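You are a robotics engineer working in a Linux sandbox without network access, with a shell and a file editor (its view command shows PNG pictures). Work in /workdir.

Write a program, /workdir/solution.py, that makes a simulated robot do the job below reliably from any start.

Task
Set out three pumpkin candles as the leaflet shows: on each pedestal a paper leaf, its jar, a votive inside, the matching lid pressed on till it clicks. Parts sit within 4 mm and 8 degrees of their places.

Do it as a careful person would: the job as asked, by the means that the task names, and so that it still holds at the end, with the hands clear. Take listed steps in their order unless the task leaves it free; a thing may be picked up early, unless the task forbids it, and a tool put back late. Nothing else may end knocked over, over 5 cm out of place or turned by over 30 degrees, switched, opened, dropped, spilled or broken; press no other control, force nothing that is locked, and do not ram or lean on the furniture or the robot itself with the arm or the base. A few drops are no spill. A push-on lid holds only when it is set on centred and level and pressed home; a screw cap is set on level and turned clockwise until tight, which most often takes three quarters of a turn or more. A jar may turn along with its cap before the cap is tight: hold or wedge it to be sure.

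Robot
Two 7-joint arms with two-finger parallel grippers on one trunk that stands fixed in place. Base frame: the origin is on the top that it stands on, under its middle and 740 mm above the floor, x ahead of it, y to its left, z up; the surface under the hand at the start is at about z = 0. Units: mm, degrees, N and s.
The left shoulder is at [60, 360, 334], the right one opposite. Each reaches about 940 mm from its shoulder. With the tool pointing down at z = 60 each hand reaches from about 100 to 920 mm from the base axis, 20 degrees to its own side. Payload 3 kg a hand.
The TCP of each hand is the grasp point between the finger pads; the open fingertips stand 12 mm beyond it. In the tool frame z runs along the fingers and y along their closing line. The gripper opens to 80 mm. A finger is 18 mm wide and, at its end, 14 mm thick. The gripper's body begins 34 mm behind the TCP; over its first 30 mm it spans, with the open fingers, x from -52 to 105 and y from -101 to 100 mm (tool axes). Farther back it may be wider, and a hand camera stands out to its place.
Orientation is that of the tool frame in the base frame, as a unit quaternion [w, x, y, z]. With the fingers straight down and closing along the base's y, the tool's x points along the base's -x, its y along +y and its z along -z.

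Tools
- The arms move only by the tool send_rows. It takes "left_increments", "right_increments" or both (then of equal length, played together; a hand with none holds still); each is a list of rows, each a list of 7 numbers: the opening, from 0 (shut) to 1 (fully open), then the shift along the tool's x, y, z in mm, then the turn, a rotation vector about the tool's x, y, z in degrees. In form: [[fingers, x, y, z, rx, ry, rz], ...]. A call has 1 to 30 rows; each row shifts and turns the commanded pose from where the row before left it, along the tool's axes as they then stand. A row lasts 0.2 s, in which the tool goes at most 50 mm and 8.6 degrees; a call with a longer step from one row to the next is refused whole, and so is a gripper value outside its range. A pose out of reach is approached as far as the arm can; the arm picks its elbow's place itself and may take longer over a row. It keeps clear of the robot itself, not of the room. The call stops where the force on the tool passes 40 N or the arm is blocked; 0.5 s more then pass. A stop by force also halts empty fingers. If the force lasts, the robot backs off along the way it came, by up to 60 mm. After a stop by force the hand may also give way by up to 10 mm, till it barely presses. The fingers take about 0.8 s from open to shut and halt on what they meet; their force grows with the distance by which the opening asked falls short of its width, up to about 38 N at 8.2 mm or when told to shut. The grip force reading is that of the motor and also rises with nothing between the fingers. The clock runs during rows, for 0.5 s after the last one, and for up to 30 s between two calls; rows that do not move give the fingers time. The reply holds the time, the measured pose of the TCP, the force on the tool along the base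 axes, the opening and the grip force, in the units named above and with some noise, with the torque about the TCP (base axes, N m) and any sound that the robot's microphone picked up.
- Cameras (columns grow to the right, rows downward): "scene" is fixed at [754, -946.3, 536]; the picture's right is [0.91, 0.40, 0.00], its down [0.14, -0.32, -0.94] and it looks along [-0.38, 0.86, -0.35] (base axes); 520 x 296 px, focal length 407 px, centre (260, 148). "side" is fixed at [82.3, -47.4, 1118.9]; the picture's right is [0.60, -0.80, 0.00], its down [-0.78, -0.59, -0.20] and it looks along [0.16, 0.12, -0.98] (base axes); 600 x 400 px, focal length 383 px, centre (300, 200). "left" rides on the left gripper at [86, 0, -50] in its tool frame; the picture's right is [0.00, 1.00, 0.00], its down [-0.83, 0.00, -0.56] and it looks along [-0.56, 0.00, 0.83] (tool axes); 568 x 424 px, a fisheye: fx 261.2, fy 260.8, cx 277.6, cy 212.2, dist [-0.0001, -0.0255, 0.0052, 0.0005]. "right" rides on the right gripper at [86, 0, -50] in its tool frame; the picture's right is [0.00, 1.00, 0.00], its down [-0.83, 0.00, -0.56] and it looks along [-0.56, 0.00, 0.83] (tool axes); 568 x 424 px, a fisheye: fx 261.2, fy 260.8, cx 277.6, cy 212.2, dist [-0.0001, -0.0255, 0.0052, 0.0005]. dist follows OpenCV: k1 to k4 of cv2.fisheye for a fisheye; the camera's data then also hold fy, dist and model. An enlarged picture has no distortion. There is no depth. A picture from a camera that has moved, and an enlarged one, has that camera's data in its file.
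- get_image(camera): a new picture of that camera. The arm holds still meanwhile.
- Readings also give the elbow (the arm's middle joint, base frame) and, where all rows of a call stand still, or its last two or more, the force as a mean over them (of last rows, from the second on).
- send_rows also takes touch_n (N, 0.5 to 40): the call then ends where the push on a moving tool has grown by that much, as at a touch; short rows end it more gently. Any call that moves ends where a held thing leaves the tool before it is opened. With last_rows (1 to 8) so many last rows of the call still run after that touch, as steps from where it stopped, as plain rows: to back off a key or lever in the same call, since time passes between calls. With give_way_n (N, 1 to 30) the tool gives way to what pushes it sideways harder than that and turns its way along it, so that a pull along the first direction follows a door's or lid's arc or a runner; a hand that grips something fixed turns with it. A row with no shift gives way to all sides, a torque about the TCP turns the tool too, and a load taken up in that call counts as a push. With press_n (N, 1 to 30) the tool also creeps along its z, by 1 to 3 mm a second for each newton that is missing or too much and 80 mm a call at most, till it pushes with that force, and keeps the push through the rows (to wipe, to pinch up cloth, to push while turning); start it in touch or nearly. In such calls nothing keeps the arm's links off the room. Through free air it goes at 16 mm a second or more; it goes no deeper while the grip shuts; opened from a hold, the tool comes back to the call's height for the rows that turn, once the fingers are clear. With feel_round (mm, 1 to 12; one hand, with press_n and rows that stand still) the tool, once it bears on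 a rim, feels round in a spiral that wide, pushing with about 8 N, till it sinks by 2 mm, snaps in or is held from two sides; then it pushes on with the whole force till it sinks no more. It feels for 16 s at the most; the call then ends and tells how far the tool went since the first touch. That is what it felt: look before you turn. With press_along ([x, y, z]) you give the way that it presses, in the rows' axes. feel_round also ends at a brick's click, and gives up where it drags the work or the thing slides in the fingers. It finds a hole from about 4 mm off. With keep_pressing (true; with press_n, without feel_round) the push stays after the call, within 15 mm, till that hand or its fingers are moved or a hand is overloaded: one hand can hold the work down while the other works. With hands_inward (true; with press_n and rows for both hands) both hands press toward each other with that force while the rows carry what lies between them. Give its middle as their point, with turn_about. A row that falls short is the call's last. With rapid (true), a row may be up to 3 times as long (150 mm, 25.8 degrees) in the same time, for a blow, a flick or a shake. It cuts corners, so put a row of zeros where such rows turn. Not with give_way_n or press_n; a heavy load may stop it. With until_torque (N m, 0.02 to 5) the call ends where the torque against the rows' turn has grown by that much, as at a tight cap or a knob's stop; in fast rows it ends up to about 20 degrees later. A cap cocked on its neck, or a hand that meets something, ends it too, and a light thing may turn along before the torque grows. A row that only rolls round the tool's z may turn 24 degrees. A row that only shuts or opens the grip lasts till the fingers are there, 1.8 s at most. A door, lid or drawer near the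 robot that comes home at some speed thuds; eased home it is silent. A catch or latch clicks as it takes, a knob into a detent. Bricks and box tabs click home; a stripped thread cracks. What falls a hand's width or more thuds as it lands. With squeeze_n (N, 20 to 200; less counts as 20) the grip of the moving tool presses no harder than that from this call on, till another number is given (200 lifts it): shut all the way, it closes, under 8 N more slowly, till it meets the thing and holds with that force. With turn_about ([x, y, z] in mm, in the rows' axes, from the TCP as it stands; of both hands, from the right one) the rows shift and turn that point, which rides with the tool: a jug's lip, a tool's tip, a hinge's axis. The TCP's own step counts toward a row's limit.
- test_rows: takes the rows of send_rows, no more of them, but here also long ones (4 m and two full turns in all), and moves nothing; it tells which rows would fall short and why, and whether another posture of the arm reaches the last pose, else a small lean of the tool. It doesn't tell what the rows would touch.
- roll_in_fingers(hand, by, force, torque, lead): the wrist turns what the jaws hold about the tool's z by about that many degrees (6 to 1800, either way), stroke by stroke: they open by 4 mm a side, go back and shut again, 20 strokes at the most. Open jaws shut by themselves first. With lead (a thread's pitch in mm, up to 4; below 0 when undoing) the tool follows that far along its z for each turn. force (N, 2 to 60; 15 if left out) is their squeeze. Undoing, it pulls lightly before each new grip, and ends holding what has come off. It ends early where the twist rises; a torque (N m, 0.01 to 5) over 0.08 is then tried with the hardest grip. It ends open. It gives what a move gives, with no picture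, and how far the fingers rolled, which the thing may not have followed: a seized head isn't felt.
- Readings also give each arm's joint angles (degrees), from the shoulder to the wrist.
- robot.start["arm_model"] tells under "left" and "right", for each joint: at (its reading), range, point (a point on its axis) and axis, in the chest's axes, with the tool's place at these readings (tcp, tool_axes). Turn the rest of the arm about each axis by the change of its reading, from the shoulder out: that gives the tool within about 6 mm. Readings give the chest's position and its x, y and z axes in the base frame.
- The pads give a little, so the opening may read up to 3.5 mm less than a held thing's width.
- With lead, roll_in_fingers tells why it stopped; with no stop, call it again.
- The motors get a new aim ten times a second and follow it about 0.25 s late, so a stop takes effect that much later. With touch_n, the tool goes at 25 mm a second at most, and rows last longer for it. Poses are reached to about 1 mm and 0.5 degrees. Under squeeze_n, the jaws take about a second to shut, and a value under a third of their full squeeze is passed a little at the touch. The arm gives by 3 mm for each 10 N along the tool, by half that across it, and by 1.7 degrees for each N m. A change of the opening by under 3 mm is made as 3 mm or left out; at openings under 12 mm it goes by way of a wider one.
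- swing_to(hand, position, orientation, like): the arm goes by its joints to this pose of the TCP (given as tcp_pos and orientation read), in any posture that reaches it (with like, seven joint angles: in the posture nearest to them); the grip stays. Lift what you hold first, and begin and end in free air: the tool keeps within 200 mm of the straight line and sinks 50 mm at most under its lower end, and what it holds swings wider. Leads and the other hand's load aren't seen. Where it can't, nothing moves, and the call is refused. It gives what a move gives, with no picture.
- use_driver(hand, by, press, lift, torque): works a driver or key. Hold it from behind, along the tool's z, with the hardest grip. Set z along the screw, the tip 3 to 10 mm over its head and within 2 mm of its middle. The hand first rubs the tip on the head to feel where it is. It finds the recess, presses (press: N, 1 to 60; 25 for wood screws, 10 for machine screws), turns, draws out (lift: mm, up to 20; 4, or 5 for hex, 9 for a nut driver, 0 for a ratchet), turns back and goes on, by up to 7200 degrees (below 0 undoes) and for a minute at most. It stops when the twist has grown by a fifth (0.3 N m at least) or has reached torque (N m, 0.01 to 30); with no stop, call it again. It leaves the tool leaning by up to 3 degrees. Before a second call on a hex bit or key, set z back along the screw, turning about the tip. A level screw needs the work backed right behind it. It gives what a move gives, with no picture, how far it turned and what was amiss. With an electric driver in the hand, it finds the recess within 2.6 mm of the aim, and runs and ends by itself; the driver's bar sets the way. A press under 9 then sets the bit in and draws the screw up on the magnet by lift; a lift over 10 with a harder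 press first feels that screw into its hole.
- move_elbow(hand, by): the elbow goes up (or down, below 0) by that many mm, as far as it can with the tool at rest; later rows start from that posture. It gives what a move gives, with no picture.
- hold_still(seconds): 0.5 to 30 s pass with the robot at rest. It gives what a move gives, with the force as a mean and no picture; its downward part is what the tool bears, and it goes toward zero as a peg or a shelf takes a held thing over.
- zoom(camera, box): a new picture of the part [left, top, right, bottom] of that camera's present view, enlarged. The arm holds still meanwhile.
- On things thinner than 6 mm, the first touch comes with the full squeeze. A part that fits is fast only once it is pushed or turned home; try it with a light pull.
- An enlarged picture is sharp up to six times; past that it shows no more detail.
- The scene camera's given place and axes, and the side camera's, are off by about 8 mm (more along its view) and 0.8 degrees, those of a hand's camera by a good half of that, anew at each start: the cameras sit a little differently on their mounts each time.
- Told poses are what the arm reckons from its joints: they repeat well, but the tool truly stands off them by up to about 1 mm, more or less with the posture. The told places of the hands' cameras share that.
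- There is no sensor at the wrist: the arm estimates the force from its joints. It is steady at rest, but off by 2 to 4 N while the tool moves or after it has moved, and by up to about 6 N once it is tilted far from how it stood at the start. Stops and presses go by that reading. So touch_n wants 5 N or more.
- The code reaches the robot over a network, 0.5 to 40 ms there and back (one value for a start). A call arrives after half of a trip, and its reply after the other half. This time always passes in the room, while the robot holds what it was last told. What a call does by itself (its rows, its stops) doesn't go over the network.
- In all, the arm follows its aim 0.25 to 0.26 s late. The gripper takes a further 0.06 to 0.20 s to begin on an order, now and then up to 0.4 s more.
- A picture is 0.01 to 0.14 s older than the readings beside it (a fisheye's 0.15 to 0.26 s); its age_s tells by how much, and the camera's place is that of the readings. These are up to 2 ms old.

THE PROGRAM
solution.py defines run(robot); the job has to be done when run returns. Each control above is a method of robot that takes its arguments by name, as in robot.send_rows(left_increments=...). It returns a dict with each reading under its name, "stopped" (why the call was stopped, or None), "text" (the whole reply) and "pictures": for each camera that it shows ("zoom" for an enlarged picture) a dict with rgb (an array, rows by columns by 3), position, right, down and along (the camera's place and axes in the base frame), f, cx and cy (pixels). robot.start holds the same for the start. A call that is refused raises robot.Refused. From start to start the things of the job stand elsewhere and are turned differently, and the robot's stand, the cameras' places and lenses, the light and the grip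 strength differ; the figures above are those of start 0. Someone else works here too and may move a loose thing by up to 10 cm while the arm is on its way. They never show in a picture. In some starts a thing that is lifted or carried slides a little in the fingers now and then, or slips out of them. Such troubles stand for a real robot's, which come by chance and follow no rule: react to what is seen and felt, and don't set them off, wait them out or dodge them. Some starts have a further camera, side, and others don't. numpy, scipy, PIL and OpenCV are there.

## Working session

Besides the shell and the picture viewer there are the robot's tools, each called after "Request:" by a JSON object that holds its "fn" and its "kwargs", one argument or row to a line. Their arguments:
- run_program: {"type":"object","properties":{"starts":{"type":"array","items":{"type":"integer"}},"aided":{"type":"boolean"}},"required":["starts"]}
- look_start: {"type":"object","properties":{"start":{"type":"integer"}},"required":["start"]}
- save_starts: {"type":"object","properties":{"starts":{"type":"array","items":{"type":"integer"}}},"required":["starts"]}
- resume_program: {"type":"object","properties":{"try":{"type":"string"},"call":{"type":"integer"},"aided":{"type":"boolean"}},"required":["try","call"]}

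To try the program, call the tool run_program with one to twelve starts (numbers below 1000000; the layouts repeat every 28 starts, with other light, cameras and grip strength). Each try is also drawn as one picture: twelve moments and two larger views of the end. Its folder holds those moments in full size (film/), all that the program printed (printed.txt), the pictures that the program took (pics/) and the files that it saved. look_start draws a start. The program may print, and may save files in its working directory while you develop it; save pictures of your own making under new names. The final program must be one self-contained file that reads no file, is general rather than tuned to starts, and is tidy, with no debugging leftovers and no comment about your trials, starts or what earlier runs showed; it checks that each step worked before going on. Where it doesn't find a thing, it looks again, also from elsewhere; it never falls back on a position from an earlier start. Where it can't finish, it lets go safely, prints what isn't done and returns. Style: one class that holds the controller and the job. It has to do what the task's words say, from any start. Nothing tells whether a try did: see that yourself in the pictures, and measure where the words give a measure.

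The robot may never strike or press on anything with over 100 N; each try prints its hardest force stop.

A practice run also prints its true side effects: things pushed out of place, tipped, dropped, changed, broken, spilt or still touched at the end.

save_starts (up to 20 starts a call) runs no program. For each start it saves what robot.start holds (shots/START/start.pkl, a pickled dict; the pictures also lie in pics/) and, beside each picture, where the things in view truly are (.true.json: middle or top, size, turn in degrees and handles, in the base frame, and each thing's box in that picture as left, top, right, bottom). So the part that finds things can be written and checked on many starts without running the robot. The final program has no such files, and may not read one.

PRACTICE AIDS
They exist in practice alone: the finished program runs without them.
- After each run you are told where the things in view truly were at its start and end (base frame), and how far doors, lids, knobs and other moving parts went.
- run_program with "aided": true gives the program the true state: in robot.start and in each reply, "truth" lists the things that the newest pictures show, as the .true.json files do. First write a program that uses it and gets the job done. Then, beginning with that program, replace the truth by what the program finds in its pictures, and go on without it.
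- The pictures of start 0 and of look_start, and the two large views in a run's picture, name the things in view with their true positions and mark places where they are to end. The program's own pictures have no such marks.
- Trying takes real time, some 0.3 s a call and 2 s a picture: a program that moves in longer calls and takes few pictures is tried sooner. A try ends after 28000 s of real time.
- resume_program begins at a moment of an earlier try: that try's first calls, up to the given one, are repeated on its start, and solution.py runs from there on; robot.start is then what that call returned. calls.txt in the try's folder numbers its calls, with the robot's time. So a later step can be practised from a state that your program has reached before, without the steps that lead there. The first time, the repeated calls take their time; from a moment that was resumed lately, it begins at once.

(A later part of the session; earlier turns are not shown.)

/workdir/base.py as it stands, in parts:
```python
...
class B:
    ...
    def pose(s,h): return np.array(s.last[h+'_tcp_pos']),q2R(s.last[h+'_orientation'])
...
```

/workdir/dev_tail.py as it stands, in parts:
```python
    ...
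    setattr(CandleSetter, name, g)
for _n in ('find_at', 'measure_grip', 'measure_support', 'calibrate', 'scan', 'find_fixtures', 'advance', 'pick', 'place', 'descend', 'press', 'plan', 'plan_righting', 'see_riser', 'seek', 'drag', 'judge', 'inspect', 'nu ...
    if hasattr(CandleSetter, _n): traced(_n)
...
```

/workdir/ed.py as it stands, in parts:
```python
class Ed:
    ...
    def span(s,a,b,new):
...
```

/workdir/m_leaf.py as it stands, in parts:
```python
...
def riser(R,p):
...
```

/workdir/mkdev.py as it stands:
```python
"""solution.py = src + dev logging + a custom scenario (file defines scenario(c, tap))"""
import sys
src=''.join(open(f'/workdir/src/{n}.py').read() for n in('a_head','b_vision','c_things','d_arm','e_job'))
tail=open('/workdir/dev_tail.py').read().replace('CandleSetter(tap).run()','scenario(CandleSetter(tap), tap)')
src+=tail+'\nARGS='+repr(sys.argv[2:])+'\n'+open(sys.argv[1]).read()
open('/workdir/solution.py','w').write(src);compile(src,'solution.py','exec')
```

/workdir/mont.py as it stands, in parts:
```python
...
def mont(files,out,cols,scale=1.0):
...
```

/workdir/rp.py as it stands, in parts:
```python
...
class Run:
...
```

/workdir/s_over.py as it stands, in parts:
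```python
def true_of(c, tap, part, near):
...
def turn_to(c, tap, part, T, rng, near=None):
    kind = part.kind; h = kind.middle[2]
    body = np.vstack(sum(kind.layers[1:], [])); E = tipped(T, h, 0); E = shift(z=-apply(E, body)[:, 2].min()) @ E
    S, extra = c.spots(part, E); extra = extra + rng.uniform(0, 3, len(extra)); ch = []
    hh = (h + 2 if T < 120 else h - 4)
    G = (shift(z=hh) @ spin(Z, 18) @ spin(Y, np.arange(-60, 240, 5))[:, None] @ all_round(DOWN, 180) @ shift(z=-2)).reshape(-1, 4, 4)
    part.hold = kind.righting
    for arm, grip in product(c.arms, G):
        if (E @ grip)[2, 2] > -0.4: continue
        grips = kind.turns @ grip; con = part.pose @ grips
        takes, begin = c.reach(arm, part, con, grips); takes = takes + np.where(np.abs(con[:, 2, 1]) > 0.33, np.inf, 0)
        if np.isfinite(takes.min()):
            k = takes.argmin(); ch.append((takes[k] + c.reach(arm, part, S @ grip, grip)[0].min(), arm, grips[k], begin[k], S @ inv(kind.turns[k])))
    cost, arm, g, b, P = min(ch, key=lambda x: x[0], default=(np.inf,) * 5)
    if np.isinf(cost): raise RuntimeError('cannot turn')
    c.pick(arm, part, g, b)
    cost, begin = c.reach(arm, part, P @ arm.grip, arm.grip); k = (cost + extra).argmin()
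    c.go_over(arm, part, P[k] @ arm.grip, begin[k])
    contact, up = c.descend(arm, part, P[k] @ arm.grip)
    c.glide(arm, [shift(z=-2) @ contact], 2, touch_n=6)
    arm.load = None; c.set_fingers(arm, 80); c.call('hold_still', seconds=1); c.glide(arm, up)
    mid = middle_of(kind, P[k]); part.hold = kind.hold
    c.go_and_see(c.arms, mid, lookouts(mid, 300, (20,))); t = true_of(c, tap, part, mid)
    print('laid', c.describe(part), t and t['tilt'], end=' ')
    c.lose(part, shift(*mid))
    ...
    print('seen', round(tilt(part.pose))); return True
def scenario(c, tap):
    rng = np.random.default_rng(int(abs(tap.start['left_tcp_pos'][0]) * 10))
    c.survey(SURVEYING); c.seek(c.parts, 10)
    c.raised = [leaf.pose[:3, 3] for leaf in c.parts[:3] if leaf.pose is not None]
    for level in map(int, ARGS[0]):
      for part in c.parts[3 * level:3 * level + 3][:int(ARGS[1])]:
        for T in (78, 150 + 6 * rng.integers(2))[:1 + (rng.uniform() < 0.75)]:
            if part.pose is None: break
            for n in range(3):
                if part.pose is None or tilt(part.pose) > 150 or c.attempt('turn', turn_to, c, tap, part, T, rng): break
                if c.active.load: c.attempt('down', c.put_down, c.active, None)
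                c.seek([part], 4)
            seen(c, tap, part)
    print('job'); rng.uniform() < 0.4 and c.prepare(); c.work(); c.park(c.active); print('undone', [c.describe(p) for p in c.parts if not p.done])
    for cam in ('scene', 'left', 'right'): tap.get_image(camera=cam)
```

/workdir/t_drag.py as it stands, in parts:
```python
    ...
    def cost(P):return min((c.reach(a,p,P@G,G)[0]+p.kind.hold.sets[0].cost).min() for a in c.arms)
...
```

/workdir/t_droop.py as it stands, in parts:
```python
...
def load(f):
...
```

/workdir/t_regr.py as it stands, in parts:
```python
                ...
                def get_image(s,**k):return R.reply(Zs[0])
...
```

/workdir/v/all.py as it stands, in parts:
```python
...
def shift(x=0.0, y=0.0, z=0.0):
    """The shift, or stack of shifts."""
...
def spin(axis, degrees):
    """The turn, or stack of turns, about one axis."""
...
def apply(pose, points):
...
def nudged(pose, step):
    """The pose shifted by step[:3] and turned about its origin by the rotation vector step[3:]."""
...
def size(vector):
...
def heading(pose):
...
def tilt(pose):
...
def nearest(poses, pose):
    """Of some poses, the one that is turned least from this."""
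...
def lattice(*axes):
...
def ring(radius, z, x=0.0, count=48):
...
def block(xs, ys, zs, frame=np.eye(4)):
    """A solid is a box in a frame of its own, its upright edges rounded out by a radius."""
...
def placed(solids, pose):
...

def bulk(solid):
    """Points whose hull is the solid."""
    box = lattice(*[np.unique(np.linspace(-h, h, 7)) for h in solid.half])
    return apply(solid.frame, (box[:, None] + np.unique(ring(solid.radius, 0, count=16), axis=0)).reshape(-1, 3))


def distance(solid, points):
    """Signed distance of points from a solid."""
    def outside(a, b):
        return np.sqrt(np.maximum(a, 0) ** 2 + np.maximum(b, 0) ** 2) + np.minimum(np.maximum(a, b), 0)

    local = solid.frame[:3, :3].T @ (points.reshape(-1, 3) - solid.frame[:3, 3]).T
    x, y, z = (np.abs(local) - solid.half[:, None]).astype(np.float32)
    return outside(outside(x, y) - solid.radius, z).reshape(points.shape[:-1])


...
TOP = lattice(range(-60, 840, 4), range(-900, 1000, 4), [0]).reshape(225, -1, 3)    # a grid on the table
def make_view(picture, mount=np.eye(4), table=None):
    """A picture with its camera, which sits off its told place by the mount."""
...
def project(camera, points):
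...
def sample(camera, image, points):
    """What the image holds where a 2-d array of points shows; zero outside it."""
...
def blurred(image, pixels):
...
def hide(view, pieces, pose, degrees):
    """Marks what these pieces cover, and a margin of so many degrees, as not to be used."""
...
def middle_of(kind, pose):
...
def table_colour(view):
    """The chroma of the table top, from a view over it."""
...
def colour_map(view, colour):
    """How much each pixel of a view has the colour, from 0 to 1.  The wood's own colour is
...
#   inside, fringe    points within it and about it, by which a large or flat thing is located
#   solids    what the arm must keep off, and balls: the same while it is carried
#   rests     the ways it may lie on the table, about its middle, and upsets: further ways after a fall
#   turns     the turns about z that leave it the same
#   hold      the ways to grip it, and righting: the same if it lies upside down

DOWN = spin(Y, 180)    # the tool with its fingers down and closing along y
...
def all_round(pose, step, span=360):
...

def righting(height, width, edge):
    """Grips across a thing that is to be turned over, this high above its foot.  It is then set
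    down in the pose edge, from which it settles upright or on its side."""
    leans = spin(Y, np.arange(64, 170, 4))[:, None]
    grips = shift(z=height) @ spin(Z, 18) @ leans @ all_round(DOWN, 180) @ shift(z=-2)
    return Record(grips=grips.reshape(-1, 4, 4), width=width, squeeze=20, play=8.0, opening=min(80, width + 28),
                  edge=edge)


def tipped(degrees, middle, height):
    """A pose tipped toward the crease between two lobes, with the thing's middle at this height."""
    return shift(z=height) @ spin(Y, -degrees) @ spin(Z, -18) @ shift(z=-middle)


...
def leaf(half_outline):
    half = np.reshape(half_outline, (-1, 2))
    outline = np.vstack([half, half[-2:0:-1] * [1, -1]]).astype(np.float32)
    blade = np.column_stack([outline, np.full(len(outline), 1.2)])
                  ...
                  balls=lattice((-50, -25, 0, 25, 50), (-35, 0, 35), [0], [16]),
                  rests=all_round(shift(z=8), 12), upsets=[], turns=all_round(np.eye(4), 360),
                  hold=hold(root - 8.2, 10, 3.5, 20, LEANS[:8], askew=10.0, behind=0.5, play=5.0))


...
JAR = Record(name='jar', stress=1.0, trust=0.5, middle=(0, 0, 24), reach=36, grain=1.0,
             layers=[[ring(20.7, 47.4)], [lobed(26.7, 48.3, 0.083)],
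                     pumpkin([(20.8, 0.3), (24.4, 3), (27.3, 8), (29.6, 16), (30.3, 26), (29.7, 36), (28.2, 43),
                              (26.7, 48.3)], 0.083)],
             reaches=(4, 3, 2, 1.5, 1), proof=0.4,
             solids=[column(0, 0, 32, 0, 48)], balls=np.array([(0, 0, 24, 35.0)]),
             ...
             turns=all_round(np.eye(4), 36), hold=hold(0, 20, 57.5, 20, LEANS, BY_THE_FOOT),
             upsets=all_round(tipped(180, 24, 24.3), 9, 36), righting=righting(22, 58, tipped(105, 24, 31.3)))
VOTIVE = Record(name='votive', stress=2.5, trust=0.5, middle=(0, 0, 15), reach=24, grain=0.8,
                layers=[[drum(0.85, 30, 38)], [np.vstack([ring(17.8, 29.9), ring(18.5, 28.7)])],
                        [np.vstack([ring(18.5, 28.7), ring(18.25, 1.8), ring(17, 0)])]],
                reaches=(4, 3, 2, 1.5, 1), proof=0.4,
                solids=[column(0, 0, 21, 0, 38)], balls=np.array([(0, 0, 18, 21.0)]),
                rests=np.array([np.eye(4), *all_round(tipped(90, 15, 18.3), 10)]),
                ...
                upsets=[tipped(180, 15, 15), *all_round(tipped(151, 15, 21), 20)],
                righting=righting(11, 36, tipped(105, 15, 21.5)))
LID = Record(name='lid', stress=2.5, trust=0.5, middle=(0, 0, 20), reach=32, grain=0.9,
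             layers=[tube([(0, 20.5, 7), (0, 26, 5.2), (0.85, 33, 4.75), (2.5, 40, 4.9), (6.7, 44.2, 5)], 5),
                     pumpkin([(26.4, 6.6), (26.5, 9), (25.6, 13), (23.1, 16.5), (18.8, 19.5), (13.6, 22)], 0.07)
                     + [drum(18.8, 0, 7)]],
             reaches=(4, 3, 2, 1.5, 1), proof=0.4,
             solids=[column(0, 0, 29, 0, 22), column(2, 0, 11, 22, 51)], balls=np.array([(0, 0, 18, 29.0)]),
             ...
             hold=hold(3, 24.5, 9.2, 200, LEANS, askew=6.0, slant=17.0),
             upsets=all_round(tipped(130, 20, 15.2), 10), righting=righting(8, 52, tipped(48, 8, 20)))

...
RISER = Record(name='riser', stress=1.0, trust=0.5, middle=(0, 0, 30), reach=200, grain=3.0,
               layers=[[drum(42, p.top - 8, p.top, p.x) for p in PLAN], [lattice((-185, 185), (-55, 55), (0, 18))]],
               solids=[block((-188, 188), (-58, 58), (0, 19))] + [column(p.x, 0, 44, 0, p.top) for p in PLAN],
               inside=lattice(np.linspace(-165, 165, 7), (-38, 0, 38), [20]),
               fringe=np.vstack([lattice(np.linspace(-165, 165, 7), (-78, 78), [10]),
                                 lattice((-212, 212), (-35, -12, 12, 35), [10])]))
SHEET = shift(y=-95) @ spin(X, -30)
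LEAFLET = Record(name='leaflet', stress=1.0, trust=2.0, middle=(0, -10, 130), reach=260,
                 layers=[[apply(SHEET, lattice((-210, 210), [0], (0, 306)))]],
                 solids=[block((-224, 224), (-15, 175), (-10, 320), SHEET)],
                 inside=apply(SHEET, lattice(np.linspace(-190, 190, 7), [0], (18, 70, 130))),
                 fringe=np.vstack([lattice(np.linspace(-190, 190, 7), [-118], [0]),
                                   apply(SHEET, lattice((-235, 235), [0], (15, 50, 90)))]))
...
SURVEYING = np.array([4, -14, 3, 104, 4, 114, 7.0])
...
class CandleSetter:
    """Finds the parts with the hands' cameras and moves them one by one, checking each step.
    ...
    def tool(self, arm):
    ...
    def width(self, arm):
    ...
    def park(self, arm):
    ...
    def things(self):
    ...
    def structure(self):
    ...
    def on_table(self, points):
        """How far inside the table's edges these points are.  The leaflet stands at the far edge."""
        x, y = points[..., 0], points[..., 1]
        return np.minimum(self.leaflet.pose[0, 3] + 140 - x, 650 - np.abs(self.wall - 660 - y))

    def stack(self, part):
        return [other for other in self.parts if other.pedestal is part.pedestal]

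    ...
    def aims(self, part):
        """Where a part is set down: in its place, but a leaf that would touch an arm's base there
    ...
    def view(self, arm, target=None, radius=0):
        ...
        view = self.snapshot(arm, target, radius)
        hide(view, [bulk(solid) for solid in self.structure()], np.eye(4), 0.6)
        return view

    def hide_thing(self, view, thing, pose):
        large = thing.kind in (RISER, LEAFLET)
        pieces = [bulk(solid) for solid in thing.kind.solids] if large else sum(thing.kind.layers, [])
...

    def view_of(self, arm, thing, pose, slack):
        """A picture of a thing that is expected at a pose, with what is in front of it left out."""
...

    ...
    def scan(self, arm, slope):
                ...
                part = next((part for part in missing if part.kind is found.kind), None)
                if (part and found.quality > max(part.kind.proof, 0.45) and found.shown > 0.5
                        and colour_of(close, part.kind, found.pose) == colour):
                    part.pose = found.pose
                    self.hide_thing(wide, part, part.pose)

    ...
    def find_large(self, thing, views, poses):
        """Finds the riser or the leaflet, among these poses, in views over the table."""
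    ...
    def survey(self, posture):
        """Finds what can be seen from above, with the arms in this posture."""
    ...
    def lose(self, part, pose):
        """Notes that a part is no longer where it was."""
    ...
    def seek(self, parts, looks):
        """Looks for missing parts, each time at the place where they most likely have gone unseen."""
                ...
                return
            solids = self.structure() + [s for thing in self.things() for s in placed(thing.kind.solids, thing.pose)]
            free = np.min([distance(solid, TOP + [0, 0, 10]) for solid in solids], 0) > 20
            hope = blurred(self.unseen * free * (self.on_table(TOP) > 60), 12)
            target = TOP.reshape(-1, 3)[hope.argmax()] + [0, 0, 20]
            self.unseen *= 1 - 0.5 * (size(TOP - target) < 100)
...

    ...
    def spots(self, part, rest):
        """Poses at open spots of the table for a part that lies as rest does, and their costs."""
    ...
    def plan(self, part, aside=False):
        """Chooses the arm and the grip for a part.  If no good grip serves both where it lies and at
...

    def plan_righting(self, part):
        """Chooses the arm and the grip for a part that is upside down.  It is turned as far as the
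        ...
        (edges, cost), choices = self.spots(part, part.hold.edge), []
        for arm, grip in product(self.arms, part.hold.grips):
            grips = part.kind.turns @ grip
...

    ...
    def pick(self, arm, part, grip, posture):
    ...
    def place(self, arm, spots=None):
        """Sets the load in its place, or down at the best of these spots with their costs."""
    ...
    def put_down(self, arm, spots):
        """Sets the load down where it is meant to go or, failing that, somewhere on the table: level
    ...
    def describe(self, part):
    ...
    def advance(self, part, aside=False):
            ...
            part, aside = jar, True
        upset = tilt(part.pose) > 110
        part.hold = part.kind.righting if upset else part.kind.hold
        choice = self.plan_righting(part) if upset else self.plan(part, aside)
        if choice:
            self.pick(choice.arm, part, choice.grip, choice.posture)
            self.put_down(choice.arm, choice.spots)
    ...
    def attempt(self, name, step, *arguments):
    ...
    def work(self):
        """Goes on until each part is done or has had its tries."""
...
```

View /workdir/v/m1.png

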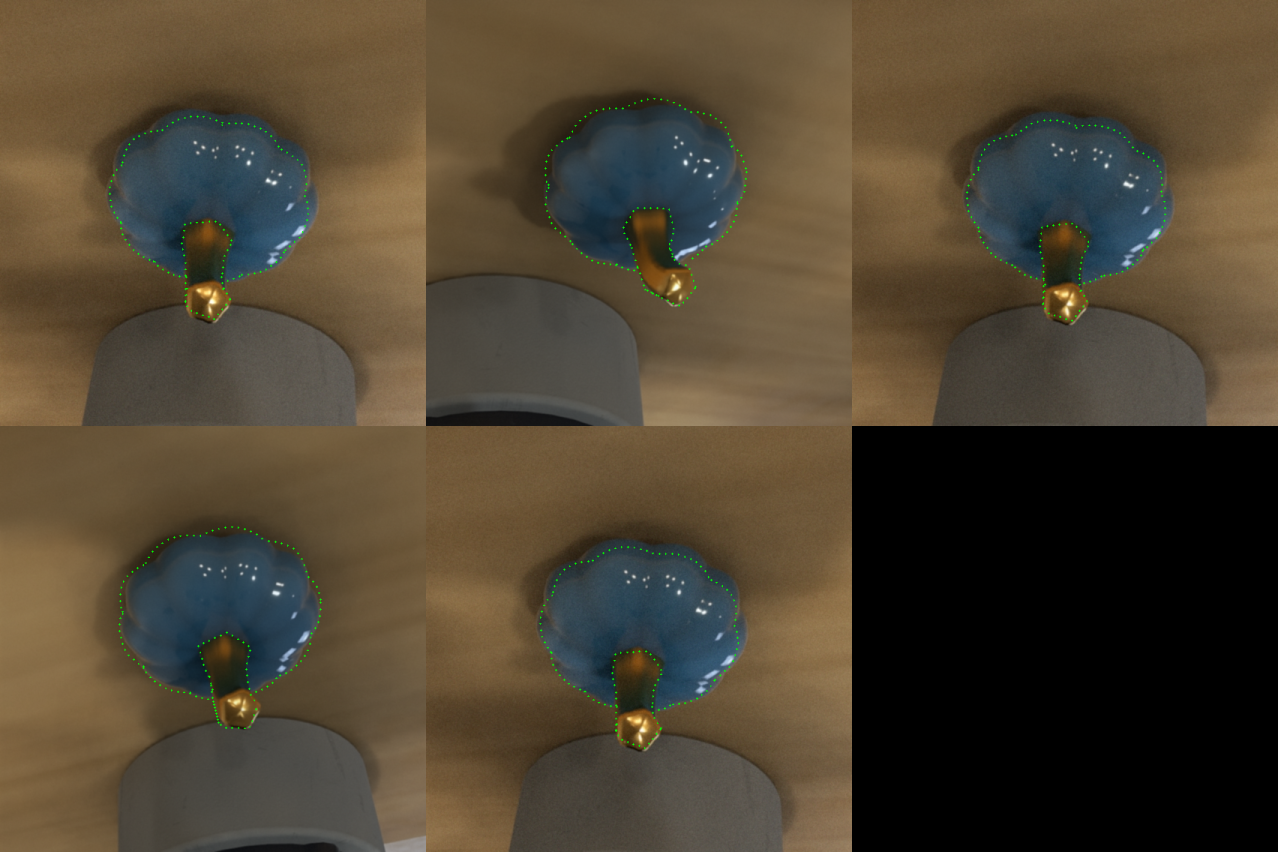

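```bash
cd /workdir; cat > t_lidyaw.py <<'E'
from rp import *
for d in sorted(sum((glob.glob(f'runs/{a}*') for a in sys.argv[1:]),[])):
    if not os.path.exists(d+'/log.pkl'):continue
    R=Run(d);out=[]
    for e in R.events:
        if e['name']=='find_at' and e['args'][1][1]>=11 and e.get('result') is not None:
            P=e['result'];ris=e['before']['things'][0]['pose']
            if P[2,3]>60: out.append(f"{(heading(P)-heading(ris)+180)%360-180:.0f}")
            else:
                dd=(heading(P)-heading(e['args'][2])+180)%360-180
                if abs(dd)>15: out.append(f"[hover {dd:.0f} at {P[:2,3].round()}]")
    print(d[5:],' '.join(out))
E
python t_lidyaw.py 029 030 032 034 040 041 043 044
```

```text
029_start201 -1 2 0 0 0 0
029_start205 1 -2 0 4 0 -0
029_start206 -1 -0 1 0 -1 1
029_start211 0 1 1 1 0 2
029_start213 2 1 0 1 -0 2
029_start215 -1 -2 1 -1 -3 1 -1 0
029_start216 2 0 -1 1 -0 -1
029_start221 3 1 -1 4 1 -1
029_start224 1 1 3 1 0 2
029_start228 1 1 0 -3 0 0
030_start234 -1 -1 1 -1 -1 2
030_start244 1 -1 -4 1 1 -4
030_start246 0 -2 0 -1 1 -0 -0 1 0 -2
030_start247 1 2 1 2 -0 1
030_start248 1 1 1 1 1 1
030_start251 6 -0 -0 6 -0 -1
032_start262 -2 -0 0 -0 0 1
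032_start274 0 0 1 0 -0 1
032_start279 6 -0 2 5 -0 2
032_start290 -3 -1 0 -2 2 1
032_start318 -2 -1 1 -2 -2 1
034_start1240 1 1 1 1 -0 1
034_start1269 -0 -0 0 -1 0 6 -0 0
040_start1410 -2 1 1 -1 -1 1
040_start1411 1 0 1 0 -0 -0 -1 -0
040_start1412 4 0 0 2 1 -0
040_start1413 1 -0 1 2 -0 -0
040_start1414 -3 0 -0 -3 0 -0
040_start1415 1 1 1 1 2 2
040_start1416 0 0 0 -0 -0 0
040_start1417 -4 0 5 2
040_start1418 3 -0 1 1 -0 -0
041_start1302 
041_start1307 
043_start1307 -1 0 1
043_start1316 1 0 2
043_start1320 2 0 0
044_start1419 -1 -1 1 -1 -0 1
044_start1420 1 -1 -1 1 0 -1
044_start1421 2 -2 1 0 1 1 0 -0
044_start1422 1 -2 1 0 -1 1
044_start1423 0 2 -1 3 -1 -1
044_start1424 -0 0 -1 2 0 -1
044_start1425 4 -1 1 1 -1 1
044_start1426 1 0 1 2 1 0
044_start1427 5 -0 -1 6 -0 -0
```

```bash
cd /workdir; cat > t_edge.py <<'E'
from lib import *
import os
def pic(f):
    j=json.load(open(f[:-4]+'.json'));j['rgb']=cv2.imread(f)[:,:,::-1];return j
G=lattice(range(-300,200,4),[*range(-230,-80,10),*range(80,230,10)],[0]).reshape(125,-1,3)
for d in sorted(glob.glob('runs/04[045]_*')):
    fs=[f for f in sorted(glob.glob(d+'/pics/*_left.png')+glob.glob(d+'/pics/*_right.png')) if '/000' not in f]
    tab={};acc=np.zeros(125);n=np.zeros(125)
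    for f in fs[:26]:
        cam=f.split('_')[-1];v=make_view(pic(f))
        if cam not in tab:tab[cam]=table_colour(v)
        v.table=tab[cam]
        seen=sample(v,(v.pixels[...,2]>np.log(30)).astype(np.float32),G)*(size(G-v.pose[:3,3])<600)
        acc+=(sample(v,colour_map(v,'wood'),G)*seen).sum(1);n+=seen.sum(1)
    w=acc/np.maximum(n,1);k=np.argmin(np.cumsum((w-0.4)*(n>0)))
    print(d[9:],G[k,0,0],int(n[k]),w[k-6:k+7:3].round(1),end=' | ')
E
timeout 550 python t_edge.py
```

```text
start1410 -76.0 365 [0.  0.2 0.3 0.6 0.7] | start1411 -88.0 273 [0.  0.  0.4 0.7 0.8] | start1412 -68.0 193 [0.  0.  0.4 0.7 0.8] | start1413 -76.0 180 [0.  0.  0.3 0.6 0.7] | start1414 -80.0 196 [0.  0.1 0.4 0.6 0.8] | start1415 -132.0 419 [0.  0.1 0.4 0.8 0.8] | start1416 -76.0 329 [0.  0.1 0.3 0.6 0.7] | start1417 -76.0 107 [0.  0.  0.4 0.8 0.8] | start1418 -84.0 232 [0.  0.  0.2 0.7 0.8] | start1419 -176.0 162 [0.  0.  0.2 0.8 0.9] | start1420 -72.0 198 [0.  0.  0.4 0.6 0.7] | start1421 -72.0 193 [0.  0.  0.3 0.7 0.7] | start1422 -68.0 282 [0.  0.2 0.4 0.6 0.6] | start1423 -76.0 419 [0.1 0.1 0.4 0.6 0.7] | start1424 -76.0 282 [0.  0.  0.3 0.7 0.7] | start1425 -72.0 200 [0.  0.  0.4 0.8 0.8] | start1426 -64.0 350 [0.1 0.3 0.4 0.5 0.5] | start1427 -80.0 169 [0.  0.  0.2 0.8 0.8] | start2016 -88.0 311 [0.  0.1 0.4 0.5 0.7] | start2017 -72.0 217 [0.  0.1 0.3 0.6 0.7] | start2018 -80.0 246 [0.  0.  0.4 0.6 0.7] | start2019 -80.0 203 [0.  0.  0.2 0.8 0.8] | start2020 -80.0 237 [0.  0.1 0.4 0.8 0.8] | start2021 -84.0 77 [0.  0.  0.2 0.7 0.9] | start2022 -76.0 322 [0.  0.  0.3 0.6 0.7] | start2023 -76.0 273 [0.  0.1 0.4 0.6 0.7] | start2024 -88.0 285 [0.  0.1 0.3 0.6 0.8] | start2025 -120.0 190 [0.  0.2 0.4 0.6 0.6] | 
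```

```bash
cd /workdir; cat > t_c.py <<'E'
from lib import *
import os
d='runs/045_start2024/pics/'
def pic(n):
    j=json.load(open(d+n+'.json'));j['rgb']=cv2.imread(d+n+'.png')[:,:,::-1];return j
wide=sorted([f[:-4] for f in os.listdir(d) if f.endswith(('left.png','right.png')) and not f.startswith('000')])
tab={}
def view(n):
    v=make_view(pic(n));c=n.split('_')[1]
    if c not in tab:tab[c]=table_colour(v)
    v.table=tab[c];return v
V=[view(n) for n in wide[:2]]
L=Record(kind=LEAFLET,colour='pale',pose=None)
x, y, yaw = lattice(range(440, 800, 14), range(-500, 600, 14), range(-130, -45, 5)).T
CandleSetter.find_large(None,L,V,shift(x,y)@spin(Z,yaw));print(L.pose[:3,3],heading(L.pose))
P=np.array([546,101,20.]);print('dist',[distance(s,P[None]) for s in placed(LEAFLET.solids,L.pose)])
ims=[]
for n in wide:
    if not 280<int(n[:3])<530:continue
    v=view(n);hide(v,[bulk(s) for s in LEAFLET.solids],L.pose,0.6)
    sl=size(P[:2]-v.pose[:2,3])/v.pose[2,3];u=project(v,P)
    if not(0<u[0]<568 and 0<u[1]<424):continue
    grid=TOP+[0,0,20];patch=sample(v,colour_map(v,'pale')*v.open,grid);peak=blurred(patch,3)-1.6*blurred(patch,16)
    m=size(grid-P)<20
    print(n,'slope %.2f'%sl,'z %.0f'%v.pose[2,3],'patch %.2f'%patch[m].mean(),'open %.2f'%sample(v,v.open,grid)[m].mean(),'peak %.2f'%peak[m].max())
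    im=pic(n)['rgb'][:,:,::-1].copy();im[v.open==0]//=2;im[colour_map(v,'pale')*v.open>.5,2]=255
    ims.append(cv2.getRectSubPix(im,(80,80),tuple(map(float,u))))
mont(ims,'v/m1.png',6,2.5)
E
python t_c.py
```

```text
[662.  152.3  -0. ] -91.16423335361297
dist [array([12.2], dtype=float32)]
287_left slope 0.33 z 415 patch 0.00 open 0.06 peak -0.00
290_left slope 1.34 z 414 patch 0.07 open 0.20 peak 0.23
300_right slope 1.34 z 414 patch 0.02 open 0.17 peak 0.04
317_left slope 1.61 z 350 patch 0.00 open 0.00 peak -0.00
322_left slope 0.29 z 414 patch 0.18 open 0.31 peak 0.44
328_left slope 0.37 z 341 patch 0.01 open 0.09 peak -0.02
331_left slope 0.23 z 309 patch 0.00 open 0.05 peak -0.00
336_left slope 1.35 z 309 patch 0.11 open 0.36 peak 0.35
339_left slope 1.74 z 351 patch 0.00 open 0.00 peak -0.00
364_right slope 1.32 z 414 patch 0.02 open 0.18 peak 0.03
370_left slope 1.77 z 340 patch 0.00 open 0.00 peak -0.00
396_left slope 0.76 z 316 patch 0.00 open 0.00 peak -0.00
400_left slope 0.30 z 414 patch 0.22 open 0.35 peak 0.47
427_left slope 0.67 z 336 patch 0.00 open 0.00 peak -0.01
432_left slope 0.36 z 341 patch 0.00 open 0.07 peak -0.00
435_left slope 0.54 z 414 patch 0.00 open 0.00 peak -0.00
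515_left slope 1.25 z 341 patch 0.00 open 0.00 peak 0.18
519_left slope 1.59 z 470 patch 0.00 open 0.00 peak -0.01
525_right slope 1.33 z 414 patch 0.06 open 0.20 peak 0.07
529_right slope 0.60 z 414 patch 0.08 open 0.14 peak 0.13
```

View /workdir/v/m1.png

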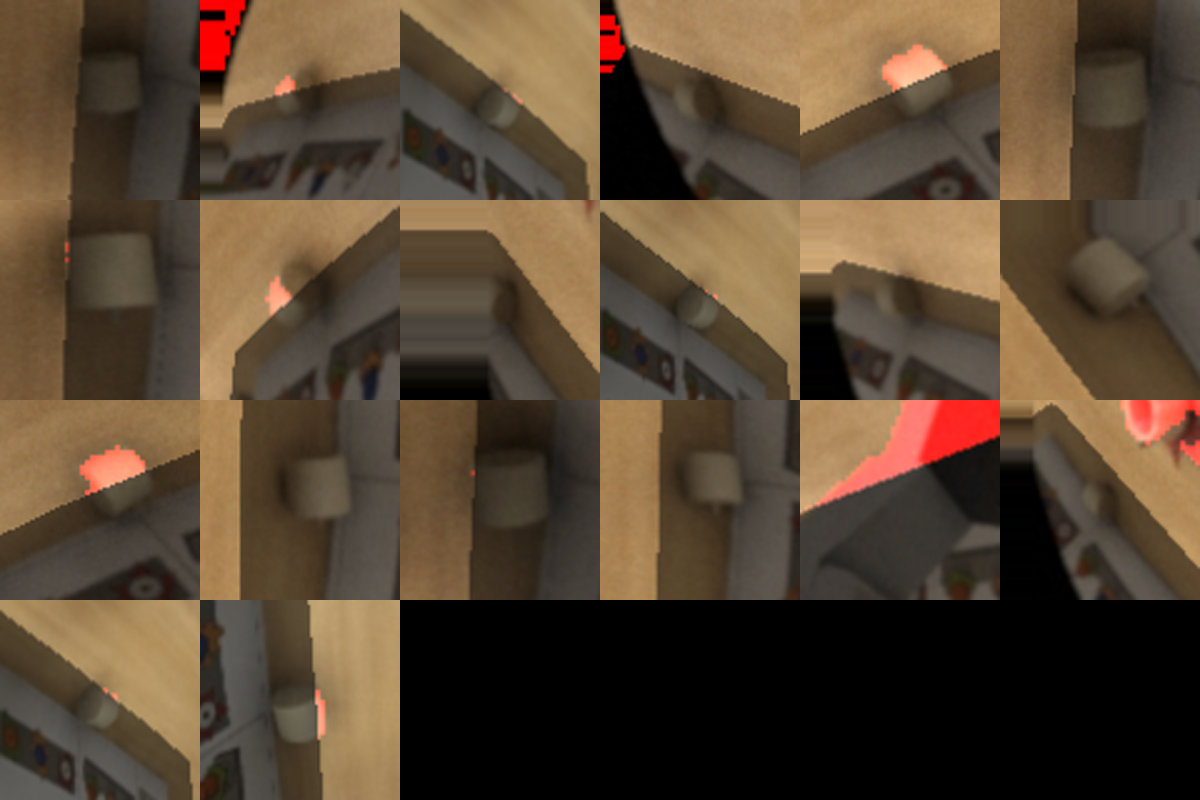

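```bash
cd /workdir; cat > t_lferr.py <<'E'
from rp import *
import re
out=[]
for d in sorted(glob.glob('runs/0[234]*')):
    if not os.path.exists(d+'/log.pkl'):continue
    try:log,ev=pickle.load(open(d+'/log.pkl','rb'))
    except Exception:continue
    if not ev or 'truth' not in log[0][2]:continue
    T=[t for n,k,r in log if isinstance(r,dict) for t in r.get('truth',[]) if 'leaflet' in t['name']]
    e=[x for x in ev if x['name']=='find_fixtures' and 'error' not in x]
    if not T or not e:continue
    P=e[0]['after']['things'][1]['pose'];t=T[0]
    dd=apply(inv(P),[t['centre']])[0];out.append([*dd[:2],(heading(P)-t['yaw']+90)%180-90])
print(t);out=np.array(out);print(len(out),out.mean(0),out.std(0),out.min(0),out.max(0))
E
python t_lferr.py; cat ed.py; cat tp.sh
```

```text
{'name': 'candle leaflet', 'centre': [641.0, 156.0, 133.0], 'size': [420.0, 193.0, 265.0], 'yaw': -101.0, 'tilt': 0, 'foot_top_z': [0.0, 265.0]}
68 [-0.2  3.5  0. ] [4.8 3.7 0.6] [-11.6  -5.8  -1. ] [ 8.3 12.3  1.6]
class Ed:
    def __init__(s,n):s.p=f'/workdir/src/{n}.py';s.s=open(s.p).read()
    def __enter__(s):return s
    def __exit__(s,t,*a):
        if t is None:open(s.p,'w').write(s.s)
    def __call__(s,a,b):
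        assert s.s.count(a)>=1,a
        s.s=s.s.replace(a,b,1)
    def span(s,a,b,new):
        i=s.s.index(a);j=s.s.index(b,i);s.s=s.s[:i]+new+s.s[j:]
export OMP_NUM_THREADS=1; A=($@); n=$((${#A[@]}/2))
(timeout 550 python t_plan.py ${A[@]:0:$n} 2>&1| awk '!s[$0]++' > /tmp/a.txt &  timeout 550 python t_plan.py ${A[@]:$n} 2>&1| awk '!s[$0]++' > /tmp/b.txt; wait); cat /tmp/a.txt /tmp/b.txt | sed -E 's/[a-zA-Z]{4}:[lr][0-9]+\/[0-5]\+[0-5] //g' | tr '\n' ' ' | sed 's/==/\n==/g; s/All three candles are set out./OK/g'
```

```bash
cd /workdir; cat > /tmp/e1.py <<'E'
from ed import Ed
with Ed('a_head') as r:
    r.span('def bulk(solid):','def distance(solid','''def bulk(solids):
    """Short convex pieces that make up as much of some solids as is above the table."""
    pieces = []
    for solid in solids:
        cuts = np.linspace(-1, 1, int(solid.half[0] / 40) + 2) * solid.half[0]
        rim = np.unique(ring(solid.radius, 0, count=16), axis=0)
        for ends in zip(cuts, cuts[1:]):
            box = lattice(np.unique(ends), *[np.unique(np.linspace(-h, h, 7)) for h in solid.half[1:]])
            pieces.append(apply(solid.frame, (box[:, None] + rim).reshape(-1, 3)).clip((-np.inf, -np.inf, 0)))
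    return pieces


''')
with Ed('c_things') as r:
    r('''#   solids    what the arm must keep off, and balls: the same while it is carried
''','''#   solids    what the arm must keep off, and balls: the same while it is carried
#   cover     pieces that hide it in a picture, where its layers do not
''')
    r('''and righting: the same if it lies upside down''','''and rescues: further ways after a fall''')
    r.span('def righting(','def tipped(','''def rescue(grips, width, edge):
    """Grips on a fallen thing.  It is set down in the pose edge, and settles upright or on its side."""
    return Record(grips=grips.reshape(-1, 4, 4), width=width, squeeze=20, play=8.0, opening=min(80, width + 28),
                  edge=edge)


def crosswise(height):
    """Grips across a thing that is to be turned over, this high above its foot."""
    leans = spin(Y, np.arange(64, 170, 4))[:, None]
    return shift(z=height) @ spin(Z, 18) @ leans @ all_round(DOWN, 180) @ shift(z=-2)


def endwise(middle, tip):
    """Grips on both ends of what has rolled against something, the fingertips tip mm above its axis."""
    rolls = spin(Z, np.array([6, 18, 30]))[:, None]
    return shift(z=middle) @ rolls @ spin(Y, 90) @ all_round(spin(Z, 90) @ DOWN, 180) @ shift(z=-12 - tip)


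''')
    r('''upsets=[], turns=all_round(np.eye(4), 360),''','''upsets=[], rescues=[], turns=all_round(np.eye(4), 360),''')
    r('''9, 36), righting=righting(22, 58, tipped(105, 24, 31.3)))''','''9, 36),
             rescues=[rescue(crosswise(22), 58, tipped(105, 24, 31.3)),
                      rescue(endwise(24, 12), 48, tipped(86, 24, 28.7))])''')
    r('''righting=righting(11, 36, tipped(105, 15, 21.5)))''','''rescues=[rescue(crosswise(11), 36, tipped(105, 15, 21.5)),
                         rescue(endwise(15, 4), 30, tipped(90, 15, 18.3))])''')
    r('''righting=righting(8, 52, tipped(48, 8, 20)))''','''rescues=[rescue(crosswise(8), 52, tipped(48, 8, 20))])''')
    r('''SHEET = shift(y=-95)''','''RISER.cover = bulk(RISER.solids)
SHEET = shift(y=-95)''')
    r('''                 inside=apply(SHEET, lattice(np.linspace(-190''','''                 cover=bulk([block((-224, 224), (-5, 175), (0, 316), SHEET)]),
                 inside=apply(SHEET, lattice(np.linspace(-190''')
with Ed('e_job') as r:
    r('''np.minimum(self.leaflet.pose[0, 3] + 140 - x, 650 - np.abs(self.wall - 660 - y))''','''np.min([x + 70, self.leaflet.pose[0, 3] + 140 - x, 650 - np.abs(self.wall - 660 - y)], 0)''')
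    r('''hide(view, [bulk(solid) for solid in self.structure()], np.eye(4), 0.6)''','''hide(view, bulk(self.structure()), np.eye(4), 0.6)''')
    r.span('''        large = thing.kind in (RISER''','''    def view_of(''','''        hide(view, getattr(thing.kind, 'cover', sum(thing.kind.layers, [])), pose, 0.6)

''')
    r('''            solids = self.structure() + [s for thing in self.things() for s in placed(thing.kind.solids, thing.pose)]
            free = np.min([distance(solid, TOP + [0, 0, 10]) for solid in solids], 0) > 20
            hope = blurred(self.unseen * free * (self.on_table(TOP) > 60), 12)
''','''            hope = blurred(self.unseen * self.vacant(TOP + [0, 0, 10]) * (self.on_table(TOP) > 60), 12)
''')
    r('''    def stack(self, part):''','''    def vacant(self, points):
        """Whether nothing that is known takes up these points."""
        solids = self.structure() + [s for thing in self.things() for s in placed(thing.kind.solids, thing.pose)]
        return np.min([distance(solid, points) for solid in solids], 0) > 0

    def stack(self, part):''')
    r('''                if (part and found.quality > max(part.kind.proof, 0.45) and found.shown > 0.5
''','''                if (part and found.quality > max(part.kind.proof, 0.45) and found.shown > 0.5
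                        and self.vacant(apply(found.pose, [part.kind.middle]))[0]
''')
    r.span('''    def plan_righting(self, part):''','''        for arm, grip in product(self.arms, part.hold.grips)''','''    def plan_rescue(self, part, hold):
        """Chooses the arm and one of these grips for a fallen part.  It is set down in the open,
        turned as far upright as the table lets the hand, or as it lies if that is not far enough."""
        part.hold = hold
        (edges, cost), choices = self.spots(part, hold.edge), []
''')
    r('product(self.arms, part.hold.grips)','product(self.arms, hold.grips)')
    r.span('''        upset = tilt(part.pose) > 110''','''        if choice:
            self.pick''','''        part.hold = part.kind.hold
        choice = self.plan(part, aside) if tilt(part.pose) < 110 else None
        for hold in part.kind.rescues if tilt(part.pose) > 60 else ():
            choice = choice or self.plan_rescue(part, hold)
''')
E
PYTHONPATH=. python /tmp/e1.py; sed -i "s/'plan_righting'/'plan_rescue'/" dev_tail.py; sed -i 's/kind.righting/kind.rescues[0]/' s_over.py; sed -i 's/\[bulk(s) for s in LEAFLET.solids\]/LEAFLET.cover/' t_c.py; python t_c.py
```

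```text
[662.  152.3  -0. ] -91.16423335361297
dist [array([12.2], dtype=float32)]
287_left slope 0.33 z 415 patch 0.36 open 0.65 peak 0.37
290_left slope 1.34 z 414 patch 0.22 open 0.62 peak 0.49
300_right slope 1.34 z 414 patch 0.44 open 0.62 peak 0.41
317_left slope 1.61 z 350 patch 0.01 open 0.26 peak 0.00
322_left slope 0.29 z 414 patch 0.43 open 0.75 peak 0.65
328_left slope 0.37 z 341 patch 0.52 open 0.72 peak 0.41
331_left slope 0.23 z 309 patch 0.37 open 0.71 peak 0.45
336_left slope 1.35 z 309 patch 0.28 open 0.75 peak 0.57
339_left slope 1.74 z 351 patch 0.00 open 0.01 peak -0.00
364_right slope 1.32 z 414 patch 0.43 open 0.63 peak 0.39
370_left slope 1.77 z 340 patch 0.01 open 0.28 peak 0.04
396_left slope 0.76 z 316 patch 0.00 open 0.38 peak 0.00
400_left slope 0.30 z 414 patch 0.45 open 0.75 peak 0.66
427_left slope 0.67 z 336 patch 0.00 open 0.37 peak -0.01
432_left slope 0.36 z 341 patch 0.46 open 0.69 peak 0.41
435_left slope 0.54 z 414 patch 0.13 open 0.48 peak 0.20
515_left slope 1.25 z 341 patch 0.44 open 0.44 peak 0.48
519_left slope 1.59 z 470 patch 0.00 open 0.00 peak -0.01
525_right slope 1.33 z 414 patch 0.45 open 0.61 peak 0.40
529_right slope 0.60 z 414 patch 0.48 open 0.62 peak 0.52
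```

View /workdir/v/m1.png

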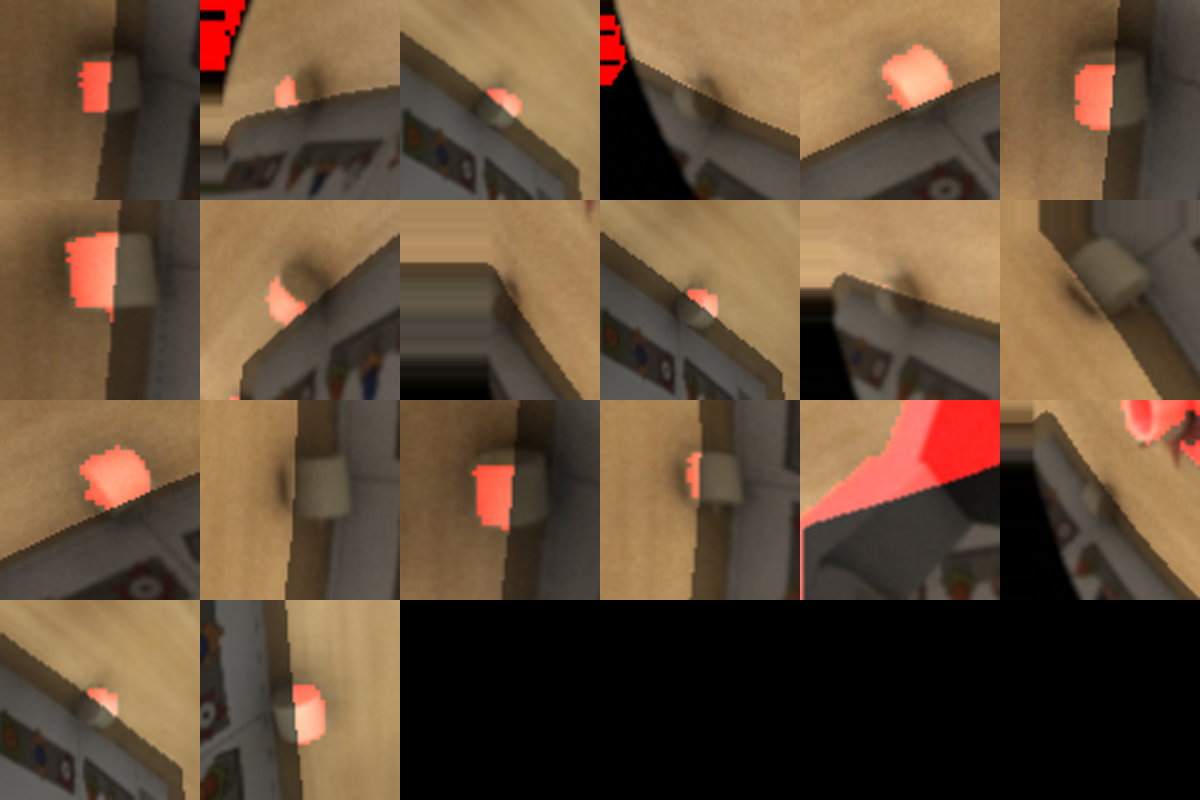

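```bash
cd /workdir; cat > /tmp/e2.py <<'E'
from ed import Ed
with Ed('e_job') as r:
    r.span('''        """The poses, all alike, in which a part is in its place.''','''    def aims(self''','''        """The poses, all alike, in which a part is in its place.  A lid's stem points as in the
        leaflet, unless many tries have not got it on that way; a closed jar turns with its lid."""
        place, (_, jar, _, lid) = part.pedestal, self.stack(part)
        goal = self.riser.pose @ shift(place.x, 0, place.top)
        if part.level == 0:
            goal = goal @ spin(Z, place.turn) @ shift(place.beyond)
        elif part is jar:
            goal = goal @ shift(z=1)
        else:
            goal[:2, 3] = jar.pose[:2, 3]
            goal = goal @ shift(z=7 if part.kind is VOTIVE else 42)
        if part is lid or part is jar and lid.mounted:
            return goal @ (JAR if part.tries > 6 else LID).turns
        return goal @ part.kind.turns

''')
    r('''            jar.pose[:2, 3] = lid.pose[:2, 3]
''','''            jar.pose = nearest(jar.pose @ JAR.turns, lid.pose)
            jar.pose[:2, 3] = lid.pose[:2, 3]
''')
    r('''        correction, choices = nudged(part.pose, step) @ inv(part.pose), []''','''        correction, choices = nudged(part.pose, step.clip(-40, 40)) @ inv(part.pose), []''')
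E
PYTHONPATH=. python /tmp/e2.py; cat > s_roll.py <<'E'
exec_src = None
E
python - <<'E'
src=open('/workdir/s_over.py').read()
src=src[:src.index('def scenario')]+'''
def against(c, tap, part, rng):
    hold = part.kind.rescues[1]; r = hold.edge[2, 3] if False else (18.5 if part.kind is VOTIVE else 30); part.hold = hold
    mid = middle_of(part.kind, hold.edge); E = shift(*-mid[:2]) @ hold.edge
    which = rng.uniform() < 0.5
    if which: P = [c.leaflet.pose @ shift(x, -98 - r - 4) @ spin(Z, a) @ E for x in range(-170, 171, 20) for a in (0, 180)]
    else: P = [c.riser.pose @ shift(x, s * (55 + r + 5)) @ spin(Z, a) @ E for x in (-85, -68, -50, 50, 68, 85) for s in (-1, 1) for a in (0, 180)]
    P = np.array(P); cost = rng.uniform(0, 4, len(P))
    room = np.min([size(P[:, :2, 3] - o.pose[:2, 3]) for o in c.parts if o.pose is not None and o is not part], 0); cost[room < 85] = np.inf
    spots = c.spots; c.spots = lambda p, rest: (P, cost) if rest is hold.edge else spots(p, rest)
    try: ch = c.plan_rescue(part, hold)
    finally: del c.spots
    if not ch or len(ch.spots[0]) != len(P): raise RuntimeError('no endwise plan')
    c.pick(ch.arm, part, ch.grip, ch.posture); w = c.width(ch.arm); c.put_down(ch.arm, ch.spots)
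    m = c.tool(ch.arm)[:3, 3] * [1, 1, 0]; t = true_of(c, tap, part, m)
    print('against', 'leaflet' if which else 'riser', c.describe(part), w, t and (t['centre'], t['tilt']))
    c.unseen[:] = 0; c.lose(part, shift(*m + [*rng.uniform(-150, 150, 2), 0]))
def scenario(c, tap):
    rng = np.random.default_rng(int(abs(tap.start['left_tcp_pos'][0]) * 10))
    c.survey(SURVEYING); c.seek(c.parts, 10)
    c.raised = [leaf.pose[:3, 3] for leaf in c.parts[:3] if leaf.pose is not None]
    for part in [c.parts[int(k)] for k in ARGS[0].split(',')]:
        for n in range(3):
            if part.pose is None or tilt(part.pose) > 60 or c.attempt('turn', turn_to, c, tap, part, 78, rng): break
            if c.active.load: c.attempt('down', c.put_down, c.active, None)
            c.seek([part], 4)
        for n in range(3):
            if not seen(c, tap, part) or not 60 < tilt(part.pose) < 110 or c.attempt('against', against, c, tap, part, rng): break
            if c.active.load: c.attempt('down', c.put_down, c.active, None)
    print('job', len(tap.log)); c.work(); c.park(c.active); print('undone', [c.describe(p) for p in c.parts if not p.done])
    for cam in ('scene', 'left', 'right'): tap.get_image(camera=cam)
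'''
open('/workdir/s_roll.py','w').write(src)
E
python mkdev.py s_roll.py 3,6,7
```

```text
(no output)
```

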